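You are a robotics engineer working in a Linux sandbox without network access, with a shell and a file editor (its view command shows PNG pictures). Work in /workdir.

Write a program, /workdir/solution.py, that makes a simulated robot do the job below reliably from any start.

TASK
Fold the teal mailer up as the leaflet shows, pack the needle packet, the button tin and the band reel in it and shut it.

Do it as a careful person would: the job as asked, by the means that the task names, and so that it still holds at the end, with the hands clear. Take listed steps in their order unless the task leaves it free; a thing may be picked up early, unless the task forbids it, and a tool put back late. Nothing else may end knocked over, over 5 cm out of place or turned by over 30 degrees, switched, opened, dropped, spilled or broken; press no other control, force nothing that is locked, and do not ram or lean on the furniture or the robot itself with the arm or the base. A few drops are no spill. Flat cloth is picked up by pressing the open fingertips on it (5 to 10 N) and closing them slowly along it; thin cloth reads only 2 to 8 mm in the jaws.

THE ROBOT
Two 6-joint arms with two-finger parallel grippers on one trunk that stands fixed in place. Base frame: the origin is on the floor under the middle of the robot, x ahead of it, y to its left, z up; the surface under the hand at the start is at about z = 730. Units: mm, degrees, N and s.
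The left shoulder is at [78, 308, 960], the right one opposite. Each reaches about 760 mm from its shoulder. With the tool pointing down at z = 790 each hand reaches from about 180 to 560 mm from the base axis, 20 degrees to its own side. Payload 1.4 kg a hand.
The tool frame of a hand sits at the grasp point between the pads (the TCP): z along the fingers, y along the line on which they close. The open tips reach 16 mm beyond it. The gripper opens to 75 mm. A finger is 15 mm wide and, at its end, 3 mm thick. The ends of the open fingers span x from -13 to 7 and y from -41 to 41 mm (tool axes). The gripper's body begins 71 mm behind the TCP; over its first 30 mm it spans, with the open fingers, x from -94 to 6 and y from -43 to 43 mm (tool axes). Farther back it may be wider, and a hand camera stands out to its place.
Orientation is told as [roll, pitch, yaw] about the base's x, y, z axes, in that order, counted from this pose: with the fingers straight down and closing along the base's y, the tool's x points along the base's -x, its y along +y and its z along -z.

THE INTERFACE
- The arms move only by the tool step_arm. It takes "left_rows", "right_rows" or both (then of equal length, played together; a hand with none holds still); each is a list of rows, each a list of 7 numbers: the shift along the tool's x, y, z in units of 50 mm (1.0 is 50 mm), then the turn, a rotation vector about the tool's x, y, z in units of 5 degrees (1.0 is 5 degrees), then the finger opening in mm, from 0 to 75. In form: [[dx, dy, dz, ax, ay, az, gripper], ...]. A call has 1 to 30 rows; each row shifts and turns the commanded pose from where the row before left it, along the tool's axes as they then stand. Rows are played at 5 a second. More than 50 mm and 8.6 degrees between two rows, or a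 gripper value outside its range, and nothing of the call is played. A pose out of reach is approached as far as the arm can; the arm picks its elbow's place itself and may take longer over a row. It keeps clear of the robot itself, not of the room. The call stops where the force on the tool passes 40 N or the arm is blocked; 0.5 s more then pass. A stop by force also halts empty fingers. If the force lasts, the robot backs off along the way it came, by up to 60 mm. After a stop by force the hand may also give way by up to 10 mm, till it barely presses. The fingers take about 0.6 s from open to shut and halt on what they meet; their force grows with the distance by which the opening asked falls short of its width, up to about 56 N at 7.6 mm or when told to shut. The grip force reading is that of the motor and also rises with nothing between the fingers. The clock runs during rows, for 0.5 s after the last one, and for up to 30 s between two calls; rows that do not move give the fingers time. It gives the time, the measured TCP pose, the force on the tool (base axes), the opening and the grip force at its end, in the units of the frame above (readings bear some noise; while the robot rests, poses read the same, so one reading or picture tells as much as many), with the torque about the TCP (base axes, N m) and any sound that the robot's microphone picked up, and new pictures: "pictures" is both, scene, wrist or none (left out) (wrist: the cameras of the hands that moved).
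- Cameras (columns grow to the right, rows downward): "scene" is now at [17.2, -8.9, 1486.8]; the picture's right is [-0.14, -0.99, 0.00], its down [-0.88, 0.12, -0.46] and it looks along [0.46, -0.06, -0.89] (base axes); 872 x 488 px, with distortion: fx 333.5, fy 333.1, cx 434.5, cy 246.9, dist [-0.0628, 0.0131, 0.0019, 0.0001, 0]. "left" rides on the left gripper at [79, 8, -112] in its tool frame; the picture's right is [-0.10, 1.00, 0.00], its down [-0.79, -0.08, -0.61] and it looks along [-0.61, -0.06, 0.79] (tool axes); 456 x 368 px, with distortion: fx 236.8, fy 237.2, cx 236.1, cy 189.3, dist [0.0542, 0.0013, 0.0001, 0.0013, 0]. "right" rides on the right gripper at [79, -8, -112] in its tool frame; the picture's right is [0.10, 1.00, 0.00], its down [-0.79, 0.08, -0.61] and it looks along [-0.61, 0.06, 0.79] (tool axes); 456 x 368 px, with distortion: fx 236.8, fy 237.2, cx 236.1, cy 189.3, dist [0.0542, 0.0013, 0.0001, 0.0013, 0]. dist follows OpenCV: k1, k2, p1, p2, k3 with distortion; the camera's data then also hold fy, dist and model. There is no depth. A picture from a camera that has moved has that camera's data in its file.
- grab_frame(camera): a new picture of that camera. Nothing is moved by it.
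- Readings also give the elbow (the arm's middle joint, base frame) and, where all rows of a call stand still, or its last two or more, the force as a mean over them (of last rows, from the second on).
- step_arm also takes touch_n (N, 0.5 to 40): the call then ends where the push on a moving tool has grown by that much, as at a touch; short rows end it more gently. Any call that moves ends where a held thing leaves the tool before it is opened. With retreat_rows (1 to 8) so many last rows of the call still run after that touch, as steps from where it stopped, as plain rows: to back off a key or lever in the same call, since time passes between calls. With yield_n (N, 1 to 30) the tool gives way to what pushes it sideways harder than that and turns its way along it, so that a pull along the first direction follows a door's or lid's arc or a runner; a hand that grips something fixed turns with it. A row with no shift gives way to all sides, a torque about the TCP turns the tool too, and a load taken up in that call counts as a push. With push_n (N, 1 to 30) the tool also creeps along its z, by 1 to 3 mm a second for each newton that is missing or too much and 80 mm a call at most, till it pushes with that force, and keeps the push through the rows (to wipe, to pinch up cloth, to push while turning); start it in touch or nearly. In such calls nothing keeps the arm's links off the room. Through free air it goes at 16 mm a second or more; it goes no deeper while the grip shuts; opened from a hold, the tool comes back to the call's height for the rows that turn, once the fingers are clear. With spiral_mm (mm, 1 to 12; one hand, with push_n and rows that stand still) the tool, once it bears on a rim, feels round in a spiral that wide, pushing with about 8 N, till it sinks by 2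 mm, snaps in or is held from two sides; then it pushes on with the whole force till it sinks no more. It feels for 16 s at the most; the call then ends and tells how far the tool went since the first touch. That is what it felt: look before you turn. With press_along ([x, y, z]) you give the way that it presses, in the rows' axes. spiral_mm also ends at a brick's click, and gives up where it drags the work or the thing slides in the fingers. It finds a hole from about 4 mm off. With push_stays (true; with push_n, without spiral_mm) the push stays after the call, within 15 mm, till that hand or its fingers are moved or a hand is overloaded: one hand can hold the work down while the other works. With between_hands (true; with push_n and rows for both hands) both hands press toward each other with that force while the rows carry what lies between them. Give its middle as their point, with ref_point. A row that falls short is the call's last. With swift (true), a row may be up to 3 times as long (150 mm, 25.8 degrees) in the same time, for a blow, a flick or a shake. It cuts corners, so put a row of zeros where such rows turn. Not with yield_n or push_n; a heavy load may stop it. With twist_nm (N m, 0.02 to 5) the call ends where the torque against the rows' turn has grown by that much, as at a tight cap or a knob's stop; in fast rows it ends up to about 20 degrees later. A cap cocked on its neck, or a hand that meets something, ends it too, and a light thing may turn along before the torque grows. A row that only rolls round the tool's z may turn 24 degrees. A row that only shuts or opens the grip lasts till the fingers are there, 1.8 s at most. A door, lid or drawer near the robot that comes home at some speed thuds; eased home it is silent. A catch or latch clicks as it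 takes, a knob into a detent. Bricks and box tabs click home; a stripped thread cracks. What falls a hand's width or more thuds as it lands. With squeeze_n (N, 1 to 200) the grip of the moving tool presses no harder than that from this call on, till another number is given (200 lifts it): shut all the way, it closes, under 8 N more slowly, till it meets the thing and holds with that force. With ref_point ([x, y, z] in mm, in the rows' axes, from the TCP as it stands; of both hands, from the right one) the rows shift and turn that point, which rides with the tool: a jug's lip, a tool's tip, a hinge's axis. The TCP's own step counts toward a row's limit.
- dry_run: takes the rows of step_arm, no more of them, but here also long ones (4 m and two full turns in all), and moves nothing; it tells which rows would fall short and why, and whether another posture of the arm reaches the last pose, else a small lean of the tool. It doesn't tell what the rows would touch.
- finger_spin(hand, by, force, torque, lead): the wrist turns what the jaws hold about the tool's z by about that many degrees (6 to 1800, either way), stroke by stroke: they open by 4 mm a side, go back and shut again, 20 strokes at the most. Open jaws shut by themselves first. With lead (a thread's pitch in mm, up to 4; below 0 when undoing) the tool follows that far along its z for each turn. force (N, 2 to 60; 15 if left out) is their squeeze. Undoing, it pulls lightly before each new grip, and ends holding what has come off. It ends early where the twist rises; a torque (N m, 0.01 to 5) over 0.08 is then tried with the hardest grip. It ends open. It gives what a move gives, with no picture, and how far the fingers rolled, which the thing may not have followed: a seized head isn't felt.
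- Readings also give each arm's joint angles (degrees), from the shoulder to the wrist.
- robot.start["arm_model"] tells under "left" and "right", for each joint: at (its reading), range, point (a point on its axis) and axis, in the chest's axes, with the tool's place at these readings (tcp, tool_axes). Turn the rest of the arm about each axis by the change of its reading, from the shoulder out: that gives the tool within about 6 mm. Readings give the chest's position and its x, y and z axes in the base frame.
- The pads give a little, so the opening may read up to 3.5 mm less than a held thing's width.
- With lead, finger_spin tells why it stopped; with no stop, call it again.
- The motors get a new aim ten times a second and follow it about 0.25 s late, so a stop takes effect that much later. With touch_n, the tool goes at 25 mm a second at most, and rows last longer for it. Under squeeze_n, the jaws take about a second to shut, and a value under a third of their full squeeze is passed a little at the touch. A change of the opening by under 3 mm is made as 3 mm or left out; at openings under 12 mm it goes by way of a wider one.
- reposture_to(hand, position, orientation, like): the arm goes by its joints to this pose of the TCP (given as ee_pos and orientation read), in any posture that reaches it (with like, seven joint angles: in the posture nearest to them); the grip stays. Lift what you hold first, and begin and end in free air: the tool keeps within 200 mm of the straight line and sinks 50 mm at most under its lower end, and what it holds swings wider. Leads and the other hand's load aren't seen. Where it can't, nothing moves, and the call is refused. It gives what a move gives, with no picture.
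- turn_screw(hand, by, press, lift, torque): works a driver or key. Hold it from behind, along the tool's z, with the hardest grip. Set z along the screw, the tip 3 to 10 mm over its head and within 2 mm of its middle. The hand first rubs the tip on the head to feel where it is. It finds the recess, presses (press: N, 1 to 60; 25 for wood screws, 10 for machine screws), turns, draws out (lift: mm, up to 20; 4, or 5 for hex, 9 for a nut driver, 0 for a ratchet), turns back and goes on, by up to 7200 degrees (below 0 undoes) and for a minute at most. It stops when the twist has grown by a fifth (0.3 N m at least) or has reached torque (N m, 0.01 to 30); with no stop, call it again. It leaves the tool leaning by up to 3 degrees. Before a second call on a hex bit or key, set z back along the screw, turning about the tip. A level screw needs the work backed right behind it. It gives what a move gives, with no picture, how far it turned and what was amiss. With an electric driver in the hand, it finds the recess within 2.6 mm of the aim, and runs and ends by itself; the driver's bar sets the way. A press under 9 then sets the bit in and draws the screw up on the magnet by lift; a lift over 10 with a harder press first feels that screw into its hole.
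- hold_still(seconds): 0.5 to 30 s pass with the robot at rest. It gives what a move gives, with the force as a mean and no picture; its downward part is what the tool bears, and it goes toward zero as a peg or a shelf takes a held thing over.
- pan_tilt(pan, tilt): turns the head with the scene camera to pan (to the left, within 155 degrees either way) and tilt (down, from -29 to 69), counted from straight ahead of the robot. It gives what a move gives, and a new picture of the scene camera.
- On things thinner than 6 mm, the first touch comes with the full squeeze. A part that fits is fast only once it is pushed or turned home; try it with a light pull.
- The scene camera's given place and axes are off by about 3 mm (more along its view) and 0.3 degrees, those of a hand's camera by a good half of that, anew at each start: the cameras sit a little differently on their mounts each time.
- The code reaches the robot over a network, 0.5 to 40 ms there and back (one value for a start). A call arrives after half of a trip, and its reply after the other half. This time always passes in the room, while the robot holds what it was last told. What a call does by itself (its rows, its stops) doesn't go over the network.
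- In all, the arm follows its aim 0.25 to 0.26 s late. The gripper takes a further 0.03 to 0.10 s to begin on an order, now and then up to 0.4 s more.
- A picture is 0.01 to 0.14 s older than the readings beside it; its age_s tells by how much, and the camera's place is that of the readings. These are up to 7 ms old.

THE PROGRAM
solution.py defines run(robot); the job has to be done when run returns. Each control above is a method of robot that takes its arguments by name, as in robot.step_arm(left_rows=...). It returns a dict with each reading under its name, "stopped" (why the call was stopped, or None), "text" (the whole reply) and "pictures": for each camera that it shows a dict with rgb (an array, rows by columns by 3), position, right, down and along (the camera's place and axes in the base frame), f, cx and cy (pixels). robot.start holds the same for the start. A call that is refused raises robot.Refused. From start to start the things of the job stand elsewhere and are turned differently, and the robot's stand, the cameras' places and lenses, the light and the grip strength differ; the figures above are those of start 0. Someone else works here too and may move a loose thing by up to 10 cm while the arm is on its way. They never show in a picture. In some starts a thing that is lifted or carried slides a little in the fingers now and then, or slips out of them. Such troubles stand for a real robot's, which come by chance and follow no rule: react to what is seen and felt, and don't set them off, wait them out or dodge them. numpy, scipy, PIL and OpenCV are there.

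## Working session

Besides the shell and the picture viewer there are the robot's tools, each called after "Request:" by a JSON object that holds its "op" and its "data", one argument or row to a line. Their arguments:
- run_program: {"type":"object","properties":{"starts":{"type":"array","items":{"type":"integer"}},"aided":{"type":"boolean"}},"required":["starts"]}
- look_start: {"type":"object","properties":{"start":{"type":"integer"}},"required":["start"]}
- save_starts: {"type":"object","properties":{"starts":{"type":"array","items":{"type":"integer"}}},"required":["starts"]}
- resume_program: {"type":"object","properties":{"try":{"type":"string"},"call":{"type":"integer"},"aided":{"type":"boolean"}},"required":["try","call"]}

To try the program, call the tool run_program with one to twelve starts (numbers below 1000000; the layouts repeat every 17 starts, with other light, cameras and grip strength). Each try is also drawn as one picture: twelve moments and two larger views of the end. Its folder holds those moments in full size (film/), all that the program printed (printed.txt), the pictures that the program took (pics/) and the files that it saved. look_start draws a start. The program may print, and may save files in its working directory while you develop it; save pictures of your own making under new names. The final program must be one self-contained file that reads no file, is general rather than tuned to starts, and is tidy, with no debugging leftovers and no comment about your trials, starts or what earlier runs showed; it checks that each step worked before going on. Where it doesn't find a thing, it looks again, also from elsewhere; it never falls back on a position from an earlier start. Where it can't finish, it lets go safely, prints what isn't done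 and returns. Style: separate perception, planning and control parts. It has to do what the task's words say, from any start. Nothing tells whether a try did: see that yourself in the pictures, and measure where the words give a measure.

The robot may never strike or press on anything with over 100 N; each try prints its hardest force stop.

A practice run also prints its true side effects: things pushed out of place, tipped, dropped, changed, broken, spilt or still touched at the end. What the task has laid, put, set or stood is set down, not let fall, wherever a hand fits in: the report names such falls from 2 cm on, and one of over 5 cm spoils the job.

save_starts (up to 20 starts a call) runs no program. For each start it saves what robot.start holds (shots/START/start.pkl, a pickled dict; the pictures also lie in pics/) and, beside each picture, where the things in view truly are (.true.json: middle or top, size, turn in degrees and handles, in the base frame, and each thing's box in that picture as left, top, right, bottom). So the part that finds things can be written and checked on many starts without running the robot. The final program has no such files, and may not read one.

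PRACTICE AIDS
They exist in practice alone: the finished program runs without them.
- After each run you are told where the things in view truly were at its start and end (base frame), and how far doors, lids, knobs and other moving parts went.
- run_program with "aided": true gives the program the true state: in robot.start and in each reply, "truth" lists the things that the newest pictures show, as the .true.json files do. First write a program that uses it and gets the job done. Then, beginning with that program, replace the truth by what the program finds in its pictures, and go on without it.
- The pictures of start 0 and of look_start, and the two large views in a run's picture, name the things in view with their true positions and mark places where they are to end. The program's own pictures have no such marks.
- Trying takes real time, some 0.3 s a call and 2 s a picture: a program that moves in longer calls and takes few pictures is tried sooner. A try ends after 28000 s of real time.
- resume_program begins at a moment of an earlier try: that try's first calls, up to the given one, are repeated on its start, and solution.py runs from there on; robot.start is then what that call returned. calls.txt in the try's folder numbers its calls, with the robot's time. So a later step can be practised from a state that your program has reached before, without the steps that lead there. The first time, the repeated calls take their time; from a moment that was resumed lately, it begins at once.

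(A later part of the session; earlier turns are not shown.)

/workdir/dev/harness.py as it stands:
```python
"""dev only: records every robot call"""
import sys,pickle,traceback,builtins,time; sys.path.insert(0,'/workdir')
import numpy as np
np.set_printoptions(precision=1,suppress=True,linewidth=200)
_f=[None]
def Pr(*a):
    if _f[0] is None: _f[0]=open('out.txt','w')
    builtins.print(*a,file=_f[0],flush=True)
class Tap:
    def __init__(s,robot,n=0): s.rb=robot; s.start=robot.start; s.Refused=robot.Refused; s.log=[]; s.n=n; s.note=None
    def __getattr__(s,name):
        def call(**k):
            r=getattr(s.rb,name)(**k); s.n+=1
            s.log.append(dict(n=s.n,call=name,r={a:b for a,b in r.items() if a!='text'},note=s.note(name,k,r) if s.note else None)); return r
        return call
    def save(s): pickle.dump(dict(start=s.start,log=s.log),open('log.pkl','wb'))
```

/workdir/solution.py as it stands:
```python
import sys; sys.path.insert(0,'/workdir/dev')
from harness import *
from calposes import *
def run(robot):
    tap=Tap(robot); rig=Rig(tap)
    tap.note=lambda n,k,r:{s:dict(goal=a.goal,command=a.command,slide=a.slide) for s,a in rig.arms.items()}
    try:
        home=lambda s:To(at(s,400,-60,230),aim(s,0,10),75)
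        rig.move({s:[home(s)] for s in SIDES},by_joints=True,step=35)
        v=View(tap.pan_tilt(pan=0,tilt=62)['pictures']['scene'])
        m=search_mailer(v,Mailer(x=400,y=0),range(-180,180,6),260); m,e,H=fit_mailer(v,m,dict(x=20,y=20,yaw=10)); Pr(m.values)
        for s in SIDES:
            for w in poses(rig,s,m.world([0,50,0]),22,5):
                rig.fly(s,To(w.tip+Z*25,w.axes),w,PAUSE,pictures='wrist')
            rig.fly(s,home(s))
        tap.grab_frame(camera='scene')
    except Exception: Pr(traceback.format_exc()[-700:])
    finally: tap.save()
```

```bash
cd /workdir; ls; ls runs | tail -5; wc -l src/*.py dev/*.py solution.py
```

```text
dev
final.py
pics
runs
shots
solution.py
src
start0
061_start14
062_start14
063_start14
064_start14
065_start14
  239 src/a_geometry.py
  241 src/b_perception.py
   14 src/b_zcal.py
  180 src/c_control.py
  133 dev/bot2.py
   33 dev/box.py
   11 dev/brief.py
    2 dev/build.py
   22 dev/calposes.py
   12 dev/cam.py
   21 dev/coll.py
  278 dev/ex.py
   58 dev/fit0.py
   33 dev/fit1.py
   16 dev/harness.py
   96 dev/lib.py
    3 dev/outl.py
   19 dev/ov.py
   48 dev/scan.py
   16 dev/sheet.py
   35 dev/stub.py
   25 dev/stub2.py
   11 dev/t1.py
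   13 dev/top.py
   18 solution.py
 1577 total
```

```bash
cd /workdir; cat src/a_geometry.py src/b_perception.py src/b_zcal.py
```

```text
"""Fold the teal mailer, pack the three things into it and shut it.

Parts: geometry (card and arm models), perception (model fits to pictures, arm
calibration), control (soft-joint motion), planning (where things go), skills and the job.
Units are mm, degrees and N.  The mailer's frame has X along its front wall, Y toward
the lid and Z up from the table; a side is +1 (right) or -1 (left).
"""
import collections
import itertools

import cv2
import numpy as np
from scipy.optimize import least_squares

# ----------------------------------------------------------------------------- geometry

TABLE = 730.0
X, Y, Z = np.eye(3)
NO_FORCE = np.zeros(3)
LEFT, RIGHT = -1, 1
SIDES = (LEFT, RIGHT)
NAME = {LEFT: "left", RIGHT: "right"}


class Failed(Exception):
    """A step did not give what it should."""


def rot(vector):
    """Rotation matrix of a rotation vector in degrees."""
    return cv2.Rodrigues(np.radians(np.asarray(vector, float)))[0]


def rot_vector(matrix):
    """Rotation vector in degrees of a rotation matrix."""
    sine = np.array([matrix[2, 1] - matrix[1, 2], matrix[0, 2] - matrix[2, 0], matrix[1, 0] - matrix[0, 1]]) / 2
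    if np.trace(matrix) > 2.99:
        return np.degrees(sine * (1 + sine @ sine / 6))
    return np.degrees(cv2.Rodrigues(np.ascontiguousarray(matrix))[0].ravel())


def norm(vector):
    return float(np.linalg.norm(vector))


def unit(vector):
    return np.asarray(vector, float) / norm(vector)


def wrap(angle, period=360.0):
    return (angle + period / 2) % period - period / 2


def at(side, x, y, z):
    """A point or vector given for the right side, mirrored for the left."""
    return np.array([side * x, y, z], float)


FINGERS_DOWN = np.diag([-1.0, 1.0, -1.0])


def aim(side, heading, tilt, roll=0.0, lean=0.0):
    """Tool axes in the mailer's frame, given for the right hand and mirrored for the left.

    The fingers are tilted from straight down toward the heading (0 is +Y, 90 is inward).
    """
    return (rot(Z * (side * heading + 90)) @ rot(-Y * tilt) @ rot(X * side * lean)
            @ FINGERS_DOWN @ rot(Z * side * roll))


def _panels():
    """name: (parent, a point of the crease, outward direction, convex outline) of the flat blank."""
    def both(half):
        return half + [(-x, y) for x, y in half[::-1]]

    panels = {
        "base": (None, (0, 0), (1, 0), both([(93, -54), (93, 54)])),
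        "front": ("base", (0, -54), (0, -1), both([(90, -117), (90, -54)])),
        "back": ("base", (0, 54), (0, 1), both([(90, 54), (90, 117)])),
        "lid": ("back", (0, 117), (0, 1), both([(82, 117), (82, 221.5)])),
        "tuck": ("lid", (0, 221.5), (0, 1),
                 both([(76.5, 221.5), (76.5, 255), (74, 265), (68, 272.5), (58, 276.5), (50, 277)])),
    }
    ear = [(90, 57), (135, 57), (139, 61), (139, 98.5), (113, 113), (90, 114.5)]
    right = {
        "front ear": ("front", 90, [(x, -y) for x, y in ear]),
        "back ear": ("back", 90, ear),
        "wing": ("lid", 82, [(82, 119.5), (95, 122.5), (105, 128.5), (120, 143), (134.5, 163), (134.5, 196),
                             (82, 214.5)]),
        "outer": ("base", 93, [(93, -54.3), (156, -54.3), (156, 54.3), (93, 54.3)]),
        "top": ("outer", 156, [(156, -50.5), (163, -50.5), (163, 50.5), (156, 50.5)]),
        "inner": ("top", 163, [(163, -50.5), (222.3, -47.5), (222.3, 47.5), (163, 50.5)]),
    }
    for side in SIDES:
        for name, (parent, crease, outline) in right.items():
            parent = part(side, parent) if parent in right else parent
            panels[part(side, name)] = (parent, (side * crease, 0), (side, 0), [(side * x, y) for x, y in outline])
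    return panels


def part(side, name):
    return f"{NAME[side]} {name}"


PANELS = _panels()
HALF_CARD = 1.5
THUMB_NOTCH = 11.0


def panel_frames(folds):
    """name: (R, t) taking flat coordinates (height from mid-card) to the mailer's frame."""
    frames = {}
    for name, (parent, crease, outward, _) in PANELS.items():
        if parent is None:
            frames[name] = (np.eye(3), Z * HALF_CARD)
            continue
        turn = rot(np.array([outward[1], -outward[0], 0]) * folds.get(name, 0.0))
        crease = np.array([*crease, 0.0])
        R, t = frames[parent]
        frames[name] = (R @ turn, t + R @ (crease - turn @ crease))
    return frames


def on(folds, name, x, y, out=0.0):
    """Flat point (x, y) of a panel, `out` mm from mid-card toward the outside, in the mailer's frame."""
    R, t = panel_frames(folds)[name]
    return R @ [x, y, -out] + t


class Mailer:
    """What is believed of the mailer: its pose in the base frame and the angles of its creases."""

    POSE = ("x", "y", "z", "roll", "pitch", "yaw")

    def __init__(self, **values):
        self.values = {"x": 0.0, "y": 0.0, "z": TABLE, "roll": 0.0, "pitch": 0.0, "yaw": 0.0, **values}
        v = self.values
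        self.origin = np.array([v["x"], v["y"], v["z"]], float)
        self.yaw = v["yaw"]
        self.axes = rot(Z * v["yaw"]) @ rot([v["roll"], v["pitch"], 0.0])
        self.folds = {name: angle for name, angle in v.items() if name not in self.POSE}

    def __getitem__(self, name):
        return self.values.get(name, 0.0)

    def but(self, changes=None, **more):
        return Mailer(**{**self.values, **(changes or {}), **more})

    def world(self, points):
        return np.asarray(points, float) @ self.axes.T + self.origin

    def local(self, points):
        return (np.asarray(points, float) - self.origin) @ self.axes


JOINTS = [0, 1, 3, 4, 5, 6]
WRIST_CENTRE = np.array([-44.0, 0.0, -167.0])
TIP = 16.0


class Chain:
    """Forward and inverse kinematics of one arm, from the robot's arm model."""

    def __init__(self, start, side):
        model = start["arm_model"][NAME[side]]
        chest = np.array(start["chest position"], float)
        self.side = side
        self.zero = np.array(model["at"], float)[JOINTS]
        self.range = np.array(model["range"], float)[JOINTS]
        self.points = np.array(model["point"], float)[JOINTS] + chest
        self.axes = np.array([unit(axis) for axis in np.array(model["axis"], float)[JOINTS]])
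        self.tcp = np.array(model["tcp"], float) + chest
        u, _, vt = np.linalg.svd(np.array(model["tool_axes"], float).T)
        self.tool = u @ vt

    def links(self, q):
        """TCP, tool axes, and a point and the axis of each joint."""
        R, t, points, axes = np.eye(3), np.zeros(3), [], []
        for point, axis, angle in zip(self.points, self.axes, q - self.zero):
            points.append(R @ point + t)
            axes.append(R @ axis)
            turn = rot(axis * angle)
            t = t + R @ (point - turn @ point)
            R = R @ turn
        return R @ self.tcp + t, R @ self.tool, np.array(points), np.array(axes)

    def pose(self, q):
        return self.links(q)[:2]

    def solve(self, p, R, seed=None):
        """Joint angles for a TCP pose, near the seed or in the usual posture, and the error left."""
        if seed is None:
            wrist = p + R @ WRIST_CENTRE - self.points[0]
            seed = [self.side * np.degrees(np.arctan2(wrist[1], wrist[0])), 30, 70, 30, 90, 0]
        q = np.array(seed, float)
        for _ in range(60):
            p_now, R_now, points, axes = self.links(q)
            error = np.r_[p - p_now, 3 * rot_vector(R @ R_now.T)]
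            if np.abs(error).max() < 0.02:
                break
            jacobian = np.vstack([np.radians(np.cross(axes, p_now - points)).T, 3 * axes.T])
            step = np.linalg.solve(jacobian.T @ jacobian + 1e-3 * np.eye(6), jacobian.T @ error)
            q += step * min(1.0, 20 / np.abs(step).max())
        return q, norm(error)

    def margin(self, q):
        """Degrees to the nearest joint limit."""
        return float(np.minimum(q - self.range[:, 0], self.range[:, 1] - q).min())

    def gravity(self, q):
        """Torque in N m that the arm's own weight puts on each joint."""
        _, R, points, axes = self.links(q)
        masses = [(1, 1.3, (points[1] + points[2]) / 2), (2, 1.0, (points[2] + points[3]) / 2),
                  (3, 0.45, points[3]), (4, 0.4, points[4]), (5, 0.75, points[5] + R[:, 2] * 50)]
        torque = np.zeros(6)
        for link, mass, centre in masses:
            arms, ax = centre - points[:link + 1], axes[:link + 1]
            torque[:link + 1] += 9.81e-3 * mass * (arms[:, 0] * ax[:, 1] - arms[:, 1] * ax[:, 0])
        return torque

    def spheres(self, q, opening):
        """Centres and radii of spheres that roughly fill the arm; the first four are the finger ends."""
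        p, R, points, axes = self.links(q)
        finger = [(0, 12, 3), (-2, -4, 4), (-16, -6, 3), (-2, -25, 7), (-30, -25, 6), (-4, -52, 11),
                  (-45, -50, 11), (-86, -62, 11)]
        hand = [(x, f * (opening / 2 + r), z, r) for x, z, r in finger for f in (-1, 1)]
        hand += [(x, y, -80, 12) for x in (-80, -44, -6) for y in (-31, 31)]
        hand += [(-44, 0, z, 31) for z in (-95, -125, -155, -185)]
        hand += [(79, -8 * self.side, -112, 17), (50, 0, -112, 8), (20, 0, -112, 8)]
        hand = np.array(hand, float)
        wrist = p + R @ WRIST_CENTRE
        ahead = unit(points[4] - wrist)
        up = np.cross(axes[3], ahead)
        up *= np.sign(up @ (points[3] - wrist))
        arm = [(*(wrist + ahead * 45), 31), (*(wrist + ahead * 68), 31), (*(wrist + ahead * 50 + up * 40), 28)]
        arm += [(*(points[3] + axes[3] * a), 33) for a in (-15, 15)]
        arm += [(*(points[2] + (points[3] - points[2]) * u), 38) for u in (0.8, 0.6, 0.4, 0.2)]
        arm = np.array(arm)
        return np.vstack([hand[:, :3] @ R.T + p, arm[:, :3]]), np.r_[hand[:, 3], arm[:, 3]]


# --------------------------------------------------------------------------- perception

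class View:
    """An undistorted picture with its camera, and a map of how teal each pixel is."""

    def __init__(self, picture, position=None, axes=None):
        self.K = np.array([[picture["f"], 0, picture["cx"]], [0, picture.get("fy", picture["f"]), picture["cy"]],
                           [0, 0, 1.0]])
        self.position = np.array(picture["position"], float) if position is None else position
        self.axes = camera_axes(picture) if axes is None else axes
        rgb = np.asarray(picture["rgb"], np.float32)
        self.size = rgb.shape[1], rgb.shape[0]
        maps = cv2.initUndistortRectifyMap(self.K, np.array(picture.get("dist", [0] * 5), float), None, self.K,
                                           self.size, cv2.CV_32FC1)
        self.rgb = cv2.remap(rgb, *maps, cv2.INTER_CUBIC).clip(0, 255)
        self.clear = cv2.erode(cv2.remap(np.ones(rgb.shape[:2], np.uint8), *maps, cv2.INTER_NEAREST),
                               np.ones((5, 5), np.uint8), borderValue=0)
        smooth = cv2.GaussianBlur(self.rgb, (0, 0), 0.5)
        cyan = (smooth[..., 1] + smooth[..., 2]) / 2
        chroma = cyan - smooth[..., 0]
        purity = ((chroma / (cyan + smooth[..., 0] + 10) - 0.06) / 0.3).clip(0, 1)
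        nearby = cv2.dilate(chroma * (purity > 0.7), np.ones((5, 5), np.uint8))
        self.teal = np.maximum(purity ** 2, np.where(nearby > 15, chroma / np.maximum(nearby, 15), 0).clip(0, 1))

    def in_camera(self, points):
        return (np.asarray(points, float) - self.position) @ self.axes

    def pixels(self, in_camera):
        image = in_camera @ self.K.T
        return image[..., :2] / np.maximum(image[..., 2:], 1e-3)

    def project(self, points):
        return self.pixels(self.in_camera(points))

    def on_plane(self, pixel, height):
        ray = self.axes @ np.linalg.solve(self.K, [*pixel, 1.0])
        return self.position + ray * (height - self.position[2]) / ray[2]

    def hide(self, centres, radii):
        """Mark what lies behind these spheres as unseen."""
        centres = self.in_camera(centres)
        for centre, pixel, radius in zip(centres, self.pixels(centres), radii):
            if centre[2] > radius + 10 and np.abs(pixel).max() < 3000:
                size = self.K[0, 0] * radius * norm(centre) / centre[2] ** 2
                cv2.circle(self.clear, tuple(int(round(c)) for c in pixel), int(size + 1), 0, -1)

    def hide_hull(self, points):
        """Mark what lies behind the convex hull of these points as unseen."""
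        hull = cv2.convexHull(self.project(points).clip(-3000, 3000).astype(np.int32))
        cv2.fillConvexPoly(self.clear, hull, 0)

    def from_above(self, image, height, grid):
        """The image laid out on a level plane; rows run along the base's x, columns along its y."""
        pixels = self.project(np.dstack([*grid, np.full_like(grid[0], height)])).astype(np.float32)
        return cv2.remap(image.astype(np.float32), pixels[..., 0], pixels[..., 1], cv2.INTER_LINEAR)


def camera_axes(picture):
    u, _, vt = np.linalg.svd(np.array([picture["right"], picture["down"], picture["along"]], float).T)
    return u @ vt


def _outline_pieces(length=6.0):
    """Short pieces of all panel outlines: panel number, both ends, and whether the card is cut there."""
    creases = {name: [PANELS[name][1:3]] * (PANELS[name][0] is not None)
               + [child[1:3] for child in PANELS.values() if child[0] == name] for name in PANELS}
    pieces = []
    for number, (name, (_, _, _, outline)) in enumerate(PANELS.items()):
        outline = np.array(outline, float)
        for a, b in zip(outline, np.roll(outline, -1, 0)):
            ends = np.linspace(a, b, max(1, round(norm(b - a) / length)) + 1)
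            cut = not any(abs((a - p) @ d) + abs((b - p) @ d) < 0.1 for p, d in creases[name])
            pieces += [(number, *p, 0, *q, 0, cut) for p, q in zip(ends, ends[1:])
                       if not (name == "front" and cut and abs(p[0] + q[0]) / 2 < THUMB_NOTCH)]
    pieces = np.array(pieces, float)
    return pieces[:, 0].astype(int), pieces[:, 1:4], pieces[:, 4:7], pieces[:, 7] > 0


PIECE_PANEL, PIECE_START, PIECE_END, PIECE_CUT = _outline_pieces()
PANEL_NAMES = list(PANELS)
OUTLINES = [np.c_[np.array(panel[3], float), np.zeros(len(panel[3]))] for panel in PANELS.values()]


def panels_in_camera(view, mailer):
    """Axes and origins of all panels in the camera's frame."""
    frames = list(panel_frames(mailer.folds).values())
    return (view.axes.T @ mailer.axes @ np.array([R for R, _ in frames]),
            view.in_camera(mailer.world([t for _, t in frames])))


def place_pieces(frames, flat):
    return np.einsum("nij,nj->ni", frames[0][PIECE_PANEL], flat) + frames[1][PIECE_PANEL]


def unhidden(frames, points):
    """Which of the pieces' points (camera frame) no other panel covers."""
    seen = points[:, 2] > 30
    for number, (R, t, outline) in enumerate(zip(*frames, OUTLINES)):
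        share = (t @ R[:, 2]) / (points @ R[:, 2] + 1e-9)
        hit = (points * share[:, None] - t) @ R[:, :2]
        edges = np.roll(outline, -1, 0) - outline
        sides = hit @ np.array([-edges[:, 1], edges[:, 0]]) - (outline[:, 1] * edges[:, 0] - outline[:, 0] * edges[:, 1])
        inside = (sides > 0).all(1) | (sides < 0).all(1)
        seen &= ~(inside & (share > 0) & ((1 - share) * points[:, 2] > 2.5) & (PIECE_PANEL != number))
    return seen


def clip_near(polygon, near=25.0):
    kept = []
    for a, b in zip(polygon, np.roll(polygon, -1, 0)):
        if a[2] > near:
            kept.append(a)
        if (a[2] > near) != (b[2] > near):
            kept.append(a + (b - a) * (near - a[2]) / (b[2] - a[2]))
    return np.array(kept)


def draw_mailer(view, mailer, zoom=3):
    """The teal map the mailer would give, each piece's lift to its near face, and which pieces show."""
    frames = panels_in_camera(view, mailer)
    facing = -HALF_CARD * np.sign(np.einsum("ni,ni->n", frames[0][:, :, 2], frames[1]))
    canvas = np.zeros((view.size[1] * zoom, view.size[0] * zoom), np.uint8)

    def fill(polygon, value):
        corners = ((view.pixels(polygon) + 0.5) * zoom - 0.5).clip(-20000, 20000)
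        cv2.fillConvexPoly(canvas, (corners * 16).round().astype(np.int32), value, shift=4)

    for R, t, outline, lift in zip(*frames, OUTLINES, facing):
        for face in (lift, 0.0):
            polygon = clip_near((outline + Z * face) @ R.T + t)
            if len(polygon) > 2:
                fill(polygon, 255)
    lift = facing[PIECE_PANEL, None] * Z
    middle = (PIECE_START + PIECE_END) / 2
    seen = unhidden(frames, place_pieces(frames, middle + lift))
    quads = np.stack([place_pieces(frames, flat) for flat in
                      (PIECE_START + lift, PIECE_END + lift, PIECE_END - lift, PIECE_START - lift)], 1)
    outward = np.cross(PIECE_END - PIECE_START, Z)
    outward *= np.sign(np.einsum("ni,ni->n", outward, middle - np.array([o.mean(0) for o in OUTLINES])[PIECE_PANEL]))[:, None]
    toward = np.einsum("ni,ni->n", place_pieces(frames, middle + outward) - quads.mean(1), quads.mean(1)) < 0
    for quad in quads[seen & PIECE_CUT & toward]:
        fill(quad, 0)
    return cv2.resize(canvas, view.size, interpolation=cv2.INTER_AREA).astype(np.float32) / 255, lift, seen


class Edges:
    """The mailer's visible edges, each sought in the picture along its normal within `reach` pixels."""

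    def __init__(self, view, mailer, reach):
        self.view = view
        drawn, lift, seen = draw_mailer(view, mailer)
        self.flat = (PIECE_START + PIECE_END) / 2 + lift
        frames = panels_in_camera(view, mailer)
        pixel = view.pixels(place_pieces(frames, self.flat))
        along = view.pixels(place_pieces(frames, PIECE_END + lift)) - pixel
        length = np.linalg.norm(along, axis=1, keepdims=True) + 1e-9
        self.normal = along[:, ::-1] * [1, -1] / length
        step = max(0.5, reach / 10)
        half, shifts = 6, int(round(reach / step))

        def profiles(image, count, blur=0.0):
            image = cv2.GaussianBlur(image, (0, 0), blur) if blur else image
            spots = pixel[:, None] + np.arange(-count, count + 1)[:, None] * step * self.normal[:, None]
            spots = spots.clip(-9999, 9999).astype(np.float32)
            return cv2.remap(image, spots[..., 0], spots[..., 1], cv2.INTER_LINEAR)

        expected = profiles(drawn, half, np.hypot(0.7, step * 0.7))
        expected -= expected.mean(1, keepdims=True)
        power = (expected ** 2).sum(1)
        windows = np.lib.stride_tricks.sliding_window_view
        found = windows(profiles(view.teal, half + shifts, step * 0.7), 2 * half + 1, 1)
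        found = found - found.mean(2, keepdims=True)
        product = np.einsum("nsk,nk->ns", found, expected)
        match = product / np.sqrt((power[:, None] + 1e-6) * ((found ** 2).sum(2) + 0.08 * power[:, None] + 0.01))
        clear = windows(profiles(view.clear.astype(np.float32), half + shifts), 2 * half + 1, 1)[..., 2:-2].min(2) > 0.5
        best = (np.where(clear, match, -1) - 0.08 * np.linspace(-1, 1, 2 * shifts + 1) ** 2).argmax(1)
        inner = best.clip(1, 2 * shifts - 1)
        before, peak, after = (match[np.arange(len(best)), inner + k] for k in (-1, 0, 1))
        self.shift = (inner - shifts + (0.5 * (after - before) / np.maximum(2 * peak - before - after, 1e-3))
                      .clip(-1, 1)) * step
        self.target = pixel + self.shift[:, None] * self.normal
        self.expected = seen & (power > 0.06) & clear[:, shifts] & (length[:, 0] > 0.4)
        self.found = self.expected & (peak > 0.7) & (best == inner)
        self.weight = np.sqrt((power * length[:, 0]).clip(0, 1))[self.found]

    def misses(self, mailer):
        """How many pixels each edge that was found lies from where this mailer would have it."""
        pixel = self.view.pixels(place_pieces(panels_in_camera(self.view, mailer), self.flat))
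        return ((pixel - self.target) * self.normal).sum(1)[self.found]

    def agreement(self, names=None, within=1.2):
        """How many edge pieces (of these panels) should show, and the share of them that does."""
        chosen = self.expected & np.isin(PIECE_PANEL, [PANEL_NAMES.index(n) for n in names or PANEL_NAMES])
        return int(chosen.sum()), (chosen & self.found & (np.abs(self.shift) < within)).sum() / max(1, chosen.sum())


def fit_mailer(view, mailer, spread, reaches=(8, 4, 2.5, 2.5)):
    """Refine the values named in `spread` (name: prior deviation); gives the mailer, edges and information."""
    names, sigma = list(spread), np.array(list(spread.values()), float)
    prior = np.array([mailer[name] for name in names])
    values, information = prior.copy(), np.diag(sigma ** -2)

    def with_values(v):
        return mailer.but(dict(zip(names, v)))

    for reach in reaches:
        edges = Edges(view, with_values(values), reach)
        if edges.found.sum() < 8:
            break
        misses = edges.misses(with_values(values))
        slope = np.array([edges.misses(with_values(values + d)) - misses for d in 0.1 * np.eye(len(names))]).T / 0.1
        step = np.zeros(len(names))
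        for scale in reach * np.array([1.0, 0.5, 0.3, 0.2, 0.2]):
            weight = (edges.weight / (1 + ((misses + slope @ step) / scale) ** 2) / max(0.5, reach / 5)) ** 2
            information = slope.T @ (slope * weight[:, None]) + np.diag(sigma ** -2)
            step = -np.linalg.solve(information, slope.T @ (weight * misses) + (values - prior) / sigma ** 2)
        values = values + step
    fitted = with_values(values)
    return fitted, Edges(view, fitted, 2.5), information


def table_grid(cell):
    return np.meshgrid(np.arange(60.0, 900, cell), np.arange(-640.0, 640, cell), indexing="ij")


def search_mailer(view, mailer, turns, distance, cell=5.0):
    """The pose, within a distance and these turns of the given one, whose outline fits the teal best."""
    grid = table_grid(cell)
    seen = view.from_above((2 * view.teal - 1) * view.clear, TABLE, grid)
    reach = int(distance / cell)
    seen = cv2.copyMakeBorder(seen, reach, reach, reach, reach, cv2.BORDER_CONSTANT, value=0)
    best = (-np.inf, mailer)
    for turn in turns:
        turned = mailer.but(yaw=mailer.yaw + turn)
        drawn = view.from_above(draw_mailer(view, turned, 1)[0], TABLE, grid)
        _, score, _, (column, row) = cv2.minMaxLoc(cv2.matchTemplate(seen, drawn, cv2.TM_CCORR))
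        if score > best[0]:
            best = (score, turned.but(x=mailer["x"] + (row - reach) * cell, y=mailer["y"] + (column - reach) * cell))
    return best[1]


class ArmErrors:
    """How an arm's true pose differs from its readings."""

    def __init__(self):
        self.offset, self.base = np.zeros(6), np.zeros(3)

    def joints(self, chain, q):
        return self.offset

    def tool_pose(self, chain, q):
        p, R = chain.pose(q + self.joints(chain, q))
        return p + self.base, R
```

```bash
cd /workdir; cat src/c_control.py; cat dev/harness.py dev/build.py dev/stub2.py dev/calposes.py; tail -60 solution.py
```

```text
# ------------------------------------------------------------------------------ control

To = collections.namedtuple("To", "tip axes opening force", defaults=(None,) * 4)
To.__doc__ = "A waypoint in the mailer's frame; what is left out stays as it was."
PAUSE = To()

STIFFNESS = np.array([80.0, 80, 80, 10, 10, 10])
FRICTION = np.array([0.17, 0.66, 0.35, 0.2, 0.3, 0.3])
TRIM_LIMIT = np.array([2.0, 2, 2, 8, 8, 8])


class Arm:
    """One arm: how it truly stands for given readings, and what it was last told."""

    def __init__(self, start, side):
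        self.side, self.name, self.chain = side, NAME[side], Chain(start, side)
        self.errors = ArmErrors()
        self.opening = 75.0
        self.read(start)
        self.restart()

    def read(self, reply):
        roll, pitch, yaw = reply[self.name + "_orientation"]
        axes = rot(Z * yaw) @ rot(Y * pitch) @ rot(X * roll) @ FINGERS_DOWN
        self.joints = self.chain.solve(np.array(reply[self.name + "_ee_pos"], float), axes,
                                       np.array(reply[self.name + "_joint angles"], float)[JOINTS])[0]
        self.gap = float(reply[self.name + "_opening"])

    def restart(self):
        """The robot's command starts afresh from where the arm stands."""
        self.goal, self.command = self.joints, self.joints
        self.slide, self.trim, self.force = np.zeros(6), np.zeros(6), NO_FORCE

    def finger(self, finger, opening=None):
        """The end of one finger (+1, -1), or the point between both (0), in tool axes."""
        return np.array([0.0, finger * ((self.opening if opening is None else opening) / 2 + 1), TIP])

    def true_pose(self, q):
        return self.errors.tool_pose(self.chain, q)

    def reach(self, p, R, seed=None):
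        """The readings at which the TCP truly has this pose."""
        q, error = self.chain.solve(p - self.errors.base, R, None if seed is None else seed + self.errors.offset)
        q = q - self.errors.joints(self.chain, q)
        if error > 1 or self.chain.margin(q) < 1.5:
            raise Failed(f"the {self.name} hand cannot reach {np.round(p)}")
        return q

    def leverage(self, q, lever):
        """Joint torques in N m per newton at a point that lies `lever` from the TCP."""
        p, _, points, axes = self.chain.links(q)
        return np.cross(axes, p + lever - points) / 1000

    def row(self, q, opening, force, lever):
        """The step_arm row that brings the soft joints to q while the point at `lever` exerts the force."""
        self.slide = np.clip(self.slide + (q - self.goal) / 0.15, -1, 1)
        command = q + self.trim + FRICTION * self.slide + np.degrees(self.leverage(q, lever) @ force / STIFFNESS)
        p, R = self.chain.pose(self.command)
        while True:
            p_next, R_next = self.chain.pose(command)
            shift, turn = R.T @ (p_next - p), rot_vector(R.T @ R_next)
            if norm(shift) < 49 and norm(turn) < 8.4:
                break
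            command = self.command + 0.9 * (command - self.command)
        self.goal, self.command, self.opening, self.force = q, command, opening, force
        return [float(v) for v in (*(shift / 50), *(turn / 5), opening)]


class Rig:
    """Both arms, moved along waypoints that are given in the mailer's frame."""

    def __init__(self, robot):
        self.robot = robot
        self.arms = {side: Arm(robot.start, side) for side in SIDES}
        self.mailer = Mailer(x=400.0, yaw=-90.0)

    def tip(self, side, finger=0, goal=False):
        """Where a fingertip is (or is meant to be), and the tool's axes, in the mailer's frame."""
        arm = self.arms[side]
        p, R = arm.true_pose(arm.goal if goal else arm.joints)
        return self.mailer.local(p + R @ arm.finger(finger)), self.mailer.axes.T @ R

    def push(self, side, finger=0):
        """The force that a fingertip exerts, from how far the joints trail their command."""
        arm = self.arms[side]
        leverage = arm.leverage(arm.joints, arm.true_pose(arm.joints)[1] @ arm.finger(finger))
        torque = np.radians(arm.command - arm.joints - FRICTION * arm.slide) * STIFFNESS
        weight = 1 / (np.radians(FRICTION + 0.15) * STIFFNESS)
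        return np.linalg.lstsq(leverage * weight[:, None], torque * weight, rcond=None)[0] @ self.mailer.axes

    def steps(self, side, path, finger, step, by_joints):
        """The path cut into rows: (joints, opening, force, lever) each."""
        arm, frame = self.arms[side], self.mailer
        tip, axes = self.tip(side, finger, goal=True)
        now, q, rows = To(tip, axes, arm.opening, arm.force @ frame.axes), arm.goal, []
        for way in path:
            way = To(*[old if new is None else np.asarray(new, float) for old, new in zip(now, way)])
            turn = rot_vector(now.axes.T @ way.axes)
            count = max(1, norm(way.tip - now.tip) / step, norm(turn) / 6.5, norm(way.force - now.force) / 1.5,
                        abs(way.opening - now.opening) / 15 * abs(finger))
            if by_joints:
                R = frame.axes @ way.axes
                q_from, q_to = q, arm.reach(frame.world(way.tip) - R @ arm.finger(finger, way.opening), R)
                count = max(count, np.abs(q_to - q_from).max() / 4.5)
            for u in np.linspace(0, 1, int(np.ceil(count - 1e-3)) + 1)[1:]:
                opening = float(now.opening + (way.opening - now.opening) * (u if finger else 1))
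                R = frame.axes @ now.axes @ rot(turn * u)
                lever = R @ arm.finger(finger, opening)
                if by_joints:
                    q = q_from + (q_to - q_from) * u
                else:
                    q = arm.reach(frame.world(now.tip + (way.tip - now.tip) * u) - lever, R, q)
                rows.append((q, opening, frame.axes @ (now.force + (way.force - now.force) * u), lever))
            now = way
        return rows

    def move(self, paths, fingers=None, step=20.0, by_joints=False, trim=None, **options):
        """Play paths (side: waypoints) together.

        `fingers` tells which fingertip the waypoints mean.  `trim` is the share of the present
        joint error to add to the command from now on; without it, earlier trim fades out.
        """
        plan = {side: self.steps(side, path, (fingers or {}).get(side, 0), step, by_joints)
                for side, path in paths.items()}
        count = max(map(len, plan.values()))
        trims = {}
        for side, rows in plan.items():
            arm = self.arms[side]
            rows += rows[-1:] * (count - len(rows))
            final = np.zeros(6) if trim is None else arm.trim + trim * (arm.goal - arm.joints)
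            trims[side] = np.linspace(arm.trim, final.clip(-TRIM_LIMIT, TRIM_LIMIT), count + 1)[1:]
        return self.play(plan, trims, options)

    def play(self, plan, trims, options, tries=3):
        count = len(next(iter(plan.values())))
        for first in range(0, count, 30):
            rows = {}
            for side, steps in plan.items():
                arm, rows[NAME[side] + "_rows"] = self.arms[side], []
                for index in range(first, min(count, first + 30)):
                    arm.trim = trims[side][index]
                    rows[NAME[side] + "_rows"].append(arm.row(*steps[index]))
            reply = self.take(self.robot.step_arm(**rows, **options))
            short = [arm for arm in self.arms.values() if any(key.startswith(arm.name + " hand") for key in reply)]
            if reply["stopped"] or short:
                return self.after_stop(reply, plan, trims, options, first, short, tries)
        return reply

    def after_stop(self, reply, plan, trims, options, first, short, tries):
        """A grip that slid along the card ends a call too: then go on from there.  Other stops fail."""
        resting = {side: (arm.goal, arm.opening, arm.force, arm.true_pose(arm.goal)[1] @ arm.finger(0))
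                   for side, arm in self.arms.items() if side not in plan}
        for arm in self.arms.values() if reply["stopped"] else short:
            arm.restart()
        if short or "left the tool" not in reply["stopped"] or not tries:
            raise Failed(reply["stopped"] or f"the {short[0].name} hand fell short")
        apart = sum(np.array([norm(step[0] - self.arms[side].joints) for step in steps[first:first + 30]])
                    for side, steps in plan.items())
        first += int(apart.argmin())
        plan = {side: steps[first:first + 1] * 2 + steps[first:] for side, steps in plan.items()}
        count = len(next(iter(plan.values())))
        plan.update({side: [step] * count for side, step in resting.items()})
        return self.play(plan, {side: np.zeros((count, 6)) for side in plan}, options, tries - 1)

    def go(self, side, *path, finger=0, **options):
        return self.move({side: path}, {side: finger}, **options)

    def fly(self, side, *path, **options):
        """Go through free air, by the joints."""
        return self.go(side, *path, step=35.0, by_joints=True, **options)

    def wait(self, seconds):
        return self.take(self.robot.hold_still(seconds=seconds))

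    def take(self, reply):
        for arm in self.arms.values():
            arm.read(reply)
        return reply
"""dev only: records every robot call"""
import sys,pickle,traceback,builtins,time; sys.path.insert(0,'/workdir')
import numpy as np
np.set_printoptions(precision=1,suppress=True,linewidth=200)
_f=[None]
def Pr(*a):
    if _f[0] is None: _f[0]=open('out.txt','w')
    builtins.print(*a,file=_f[0],flush=True)
class Tap:
    def __init__(s,robot,n=0): s.rb=robot; s.start=robot.start; s.Refused=robot.Refused; s.log=[]; s.n=n; s.note=None
    def __getattr__(s,name):
        def call(**k):
            r=getattr(s.rb,name)(**k); s.n+=1
            s.log.append(dict(n=s.n,call=name,r={a:b for a,b in r.items() if a!='text'},note=s.note(name,k,r) if s.note else None)); return r
        return call
    def save(s): pickle.dump(dict(start=s.start,log=s.log),open('log.pkl','wb'))
import glob
open('/workdir/final.py','w').write(''.join(open(f).read() for f in sorted(glob.glob('/workdir/src/*.py'))))
import sys,os,pickle; sys.path.insert(0,'/workdir/dev'); sys.path.insert(0,'/workdir')
from final import *
from scipy.spatial.transform import Rotation as Rot
class Stub:
    stub=1
    class Refused(Exception): pass
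    def __init__(s,start):
        s.start=start; s.r=dict(start); s.n=0; s.t=0; s.arms={h:Arm(start,h) for h in SIDES}
    def step_arm(s,**k):
        r=dict(s.r); s.n+=1
        for a in s.arms.values():
            q=a.joints; p,R=a.chain.pose(q); rows=k.get(a.name+'_rows',[])
            for w in rows:
                w=np.array(w)
                if norm(w[:3])>1 or norm(w[3:6])*5>8.6 or not 0<=w[6]<=75: raise s.Refused(f'call {s.n} {w}')
                p=p+R@w[:3]*50; R=R@rot(w[3:6]*5); r[a.name+'_opening']=w[6]; q=a.chain.solve(p,R,q)[0]
            a.joints=q; r[a.name+'_ee_pos']=list(p); r[a.name+'_orientation']=list(Rot.from_matrix(R@FINGERS_DOWN).as_euler('xyz',degrees=True)); r[a.name+'_joint angles']=np.insert(q,2,0)
        s.t+=.5+.2*max(len(k.get(h+'_rows',[])) for h in NAME.values()); r['time']=s.t; s.r=r; return r
    def grab_frame(s,**k): return s.r
    hold_still=pan_tilt=grab_frame
if __name__=='__main__':
    os.makedirs('/tmp/stub',exist_ok=True); os.chdir('/tmp/stub'); import solution
    for a in sys.argv[1:]:
        s=Stub(pickle.load(open(f'/workdir/shots/{int(a)%17}/start.pkl','rb'))); solution.run(s); print(a,s.n,s.t)
    print(open('out.txt').read()[-1500:])
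import sys,pickle; sys.path.insert(0,'/workdir')
from final import *
CAM=np.array([79.,0,-112]); ALONG=unit([-.61,0,.79])
def body_clear(C,r):
    d=np.stack([C[:,0]-165,C[:,2]-845],1); a=np.linalg.norm(np.maximum(d,0),axis=1)+np.minimum(d.max(1),0)-r
    b=np.where(C[:,2]<1010,np.hypot(C[:,0]-60,np.abs(C[:,1])-300)-r-45,999); b[-4:]=999
    return min(a.min()-8,b.min()-15,(np.hypot(C[:,0],C[:,1])-r-40).min(),(570-C[:,0]-r+(C[:,2]-730)*.3).min(),(C[:,2]-r-760).min())
def poses(rig,s,target,n,seed):
    rng=np.random.default_rng(seed); out=[]; arm=rig.arms[s]; F=rig.mailer
    while len(out)<n:
        R=F.axes@aim(s,rng.uniform(-20,125),rng.uniform(0,62),rng.uniform(-95,135),rng.uniform(-10,10)); d=R@ALONG
        if d[2]>-.45: continue
        cam=target+np.r_[rng.uniform(-70,70,2),0]-d*rng.uniform(210,330); p=cam-R@CAM
        try: q=arm.reach(p,R)
        except Failed: continue
        C,r=arm.chain.spheres(q,75)
        if arm.chain.margin(q)<8 or body_clear(C,r)<10 or q[2]<30 or (s*C[:,1]).max()>170 or p[2]>950: continue
        out.append((q,To(F.local(p+R[:,2]*16),F.axes.T@R,75)))
    path=[]; q=arm.goal
    while out:
        i=np.argmin([np.abs(o[0]-q).max() for o in out]); q,w=out.pop(i); path.append(w)
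    return path
import sys; sys.path.insert(0,'/workdir/dev')
from harness import *
from calposes import *
def run(robot):
    tap=Tap(robot); rig=Rig(tap)
    tap.note=lambda n,k,r:{s:dict(goal=a.goal,command=a.command,slide=a.slide) for s,a in rig.arms.items()}
    try:
        home=lambda s:To(at(s,400,-60,230),aim(s,0,10),75)
        rig.move({s:[home(s)] for s in SIDES},by_joints=True,step=35)
        v=View(tap.pan_tilt(pan=0,tilt=62)['pictures']['scene'])
        m=search_mailer(v,Mailer(x=400,y=0),range(-180,180,6),260); m,e,H=fit_mailer(v,m,dict(x=20,y=20,yaw=10)); Pr(m.values)
        for s in SIDES:
            for w in poses(rig,s,m.world([0,50,0]),22,5):
                rig.fly(s,To(w.tip+Z*25,w.axes),w,PAUSE,pictures='wrist')
            rig.fly(s,home(s))
        tap.grab_frame(camera='scene')
    except Exception: Pr(traceback.format_exc()[-700:])
    finally: tap.save()
```

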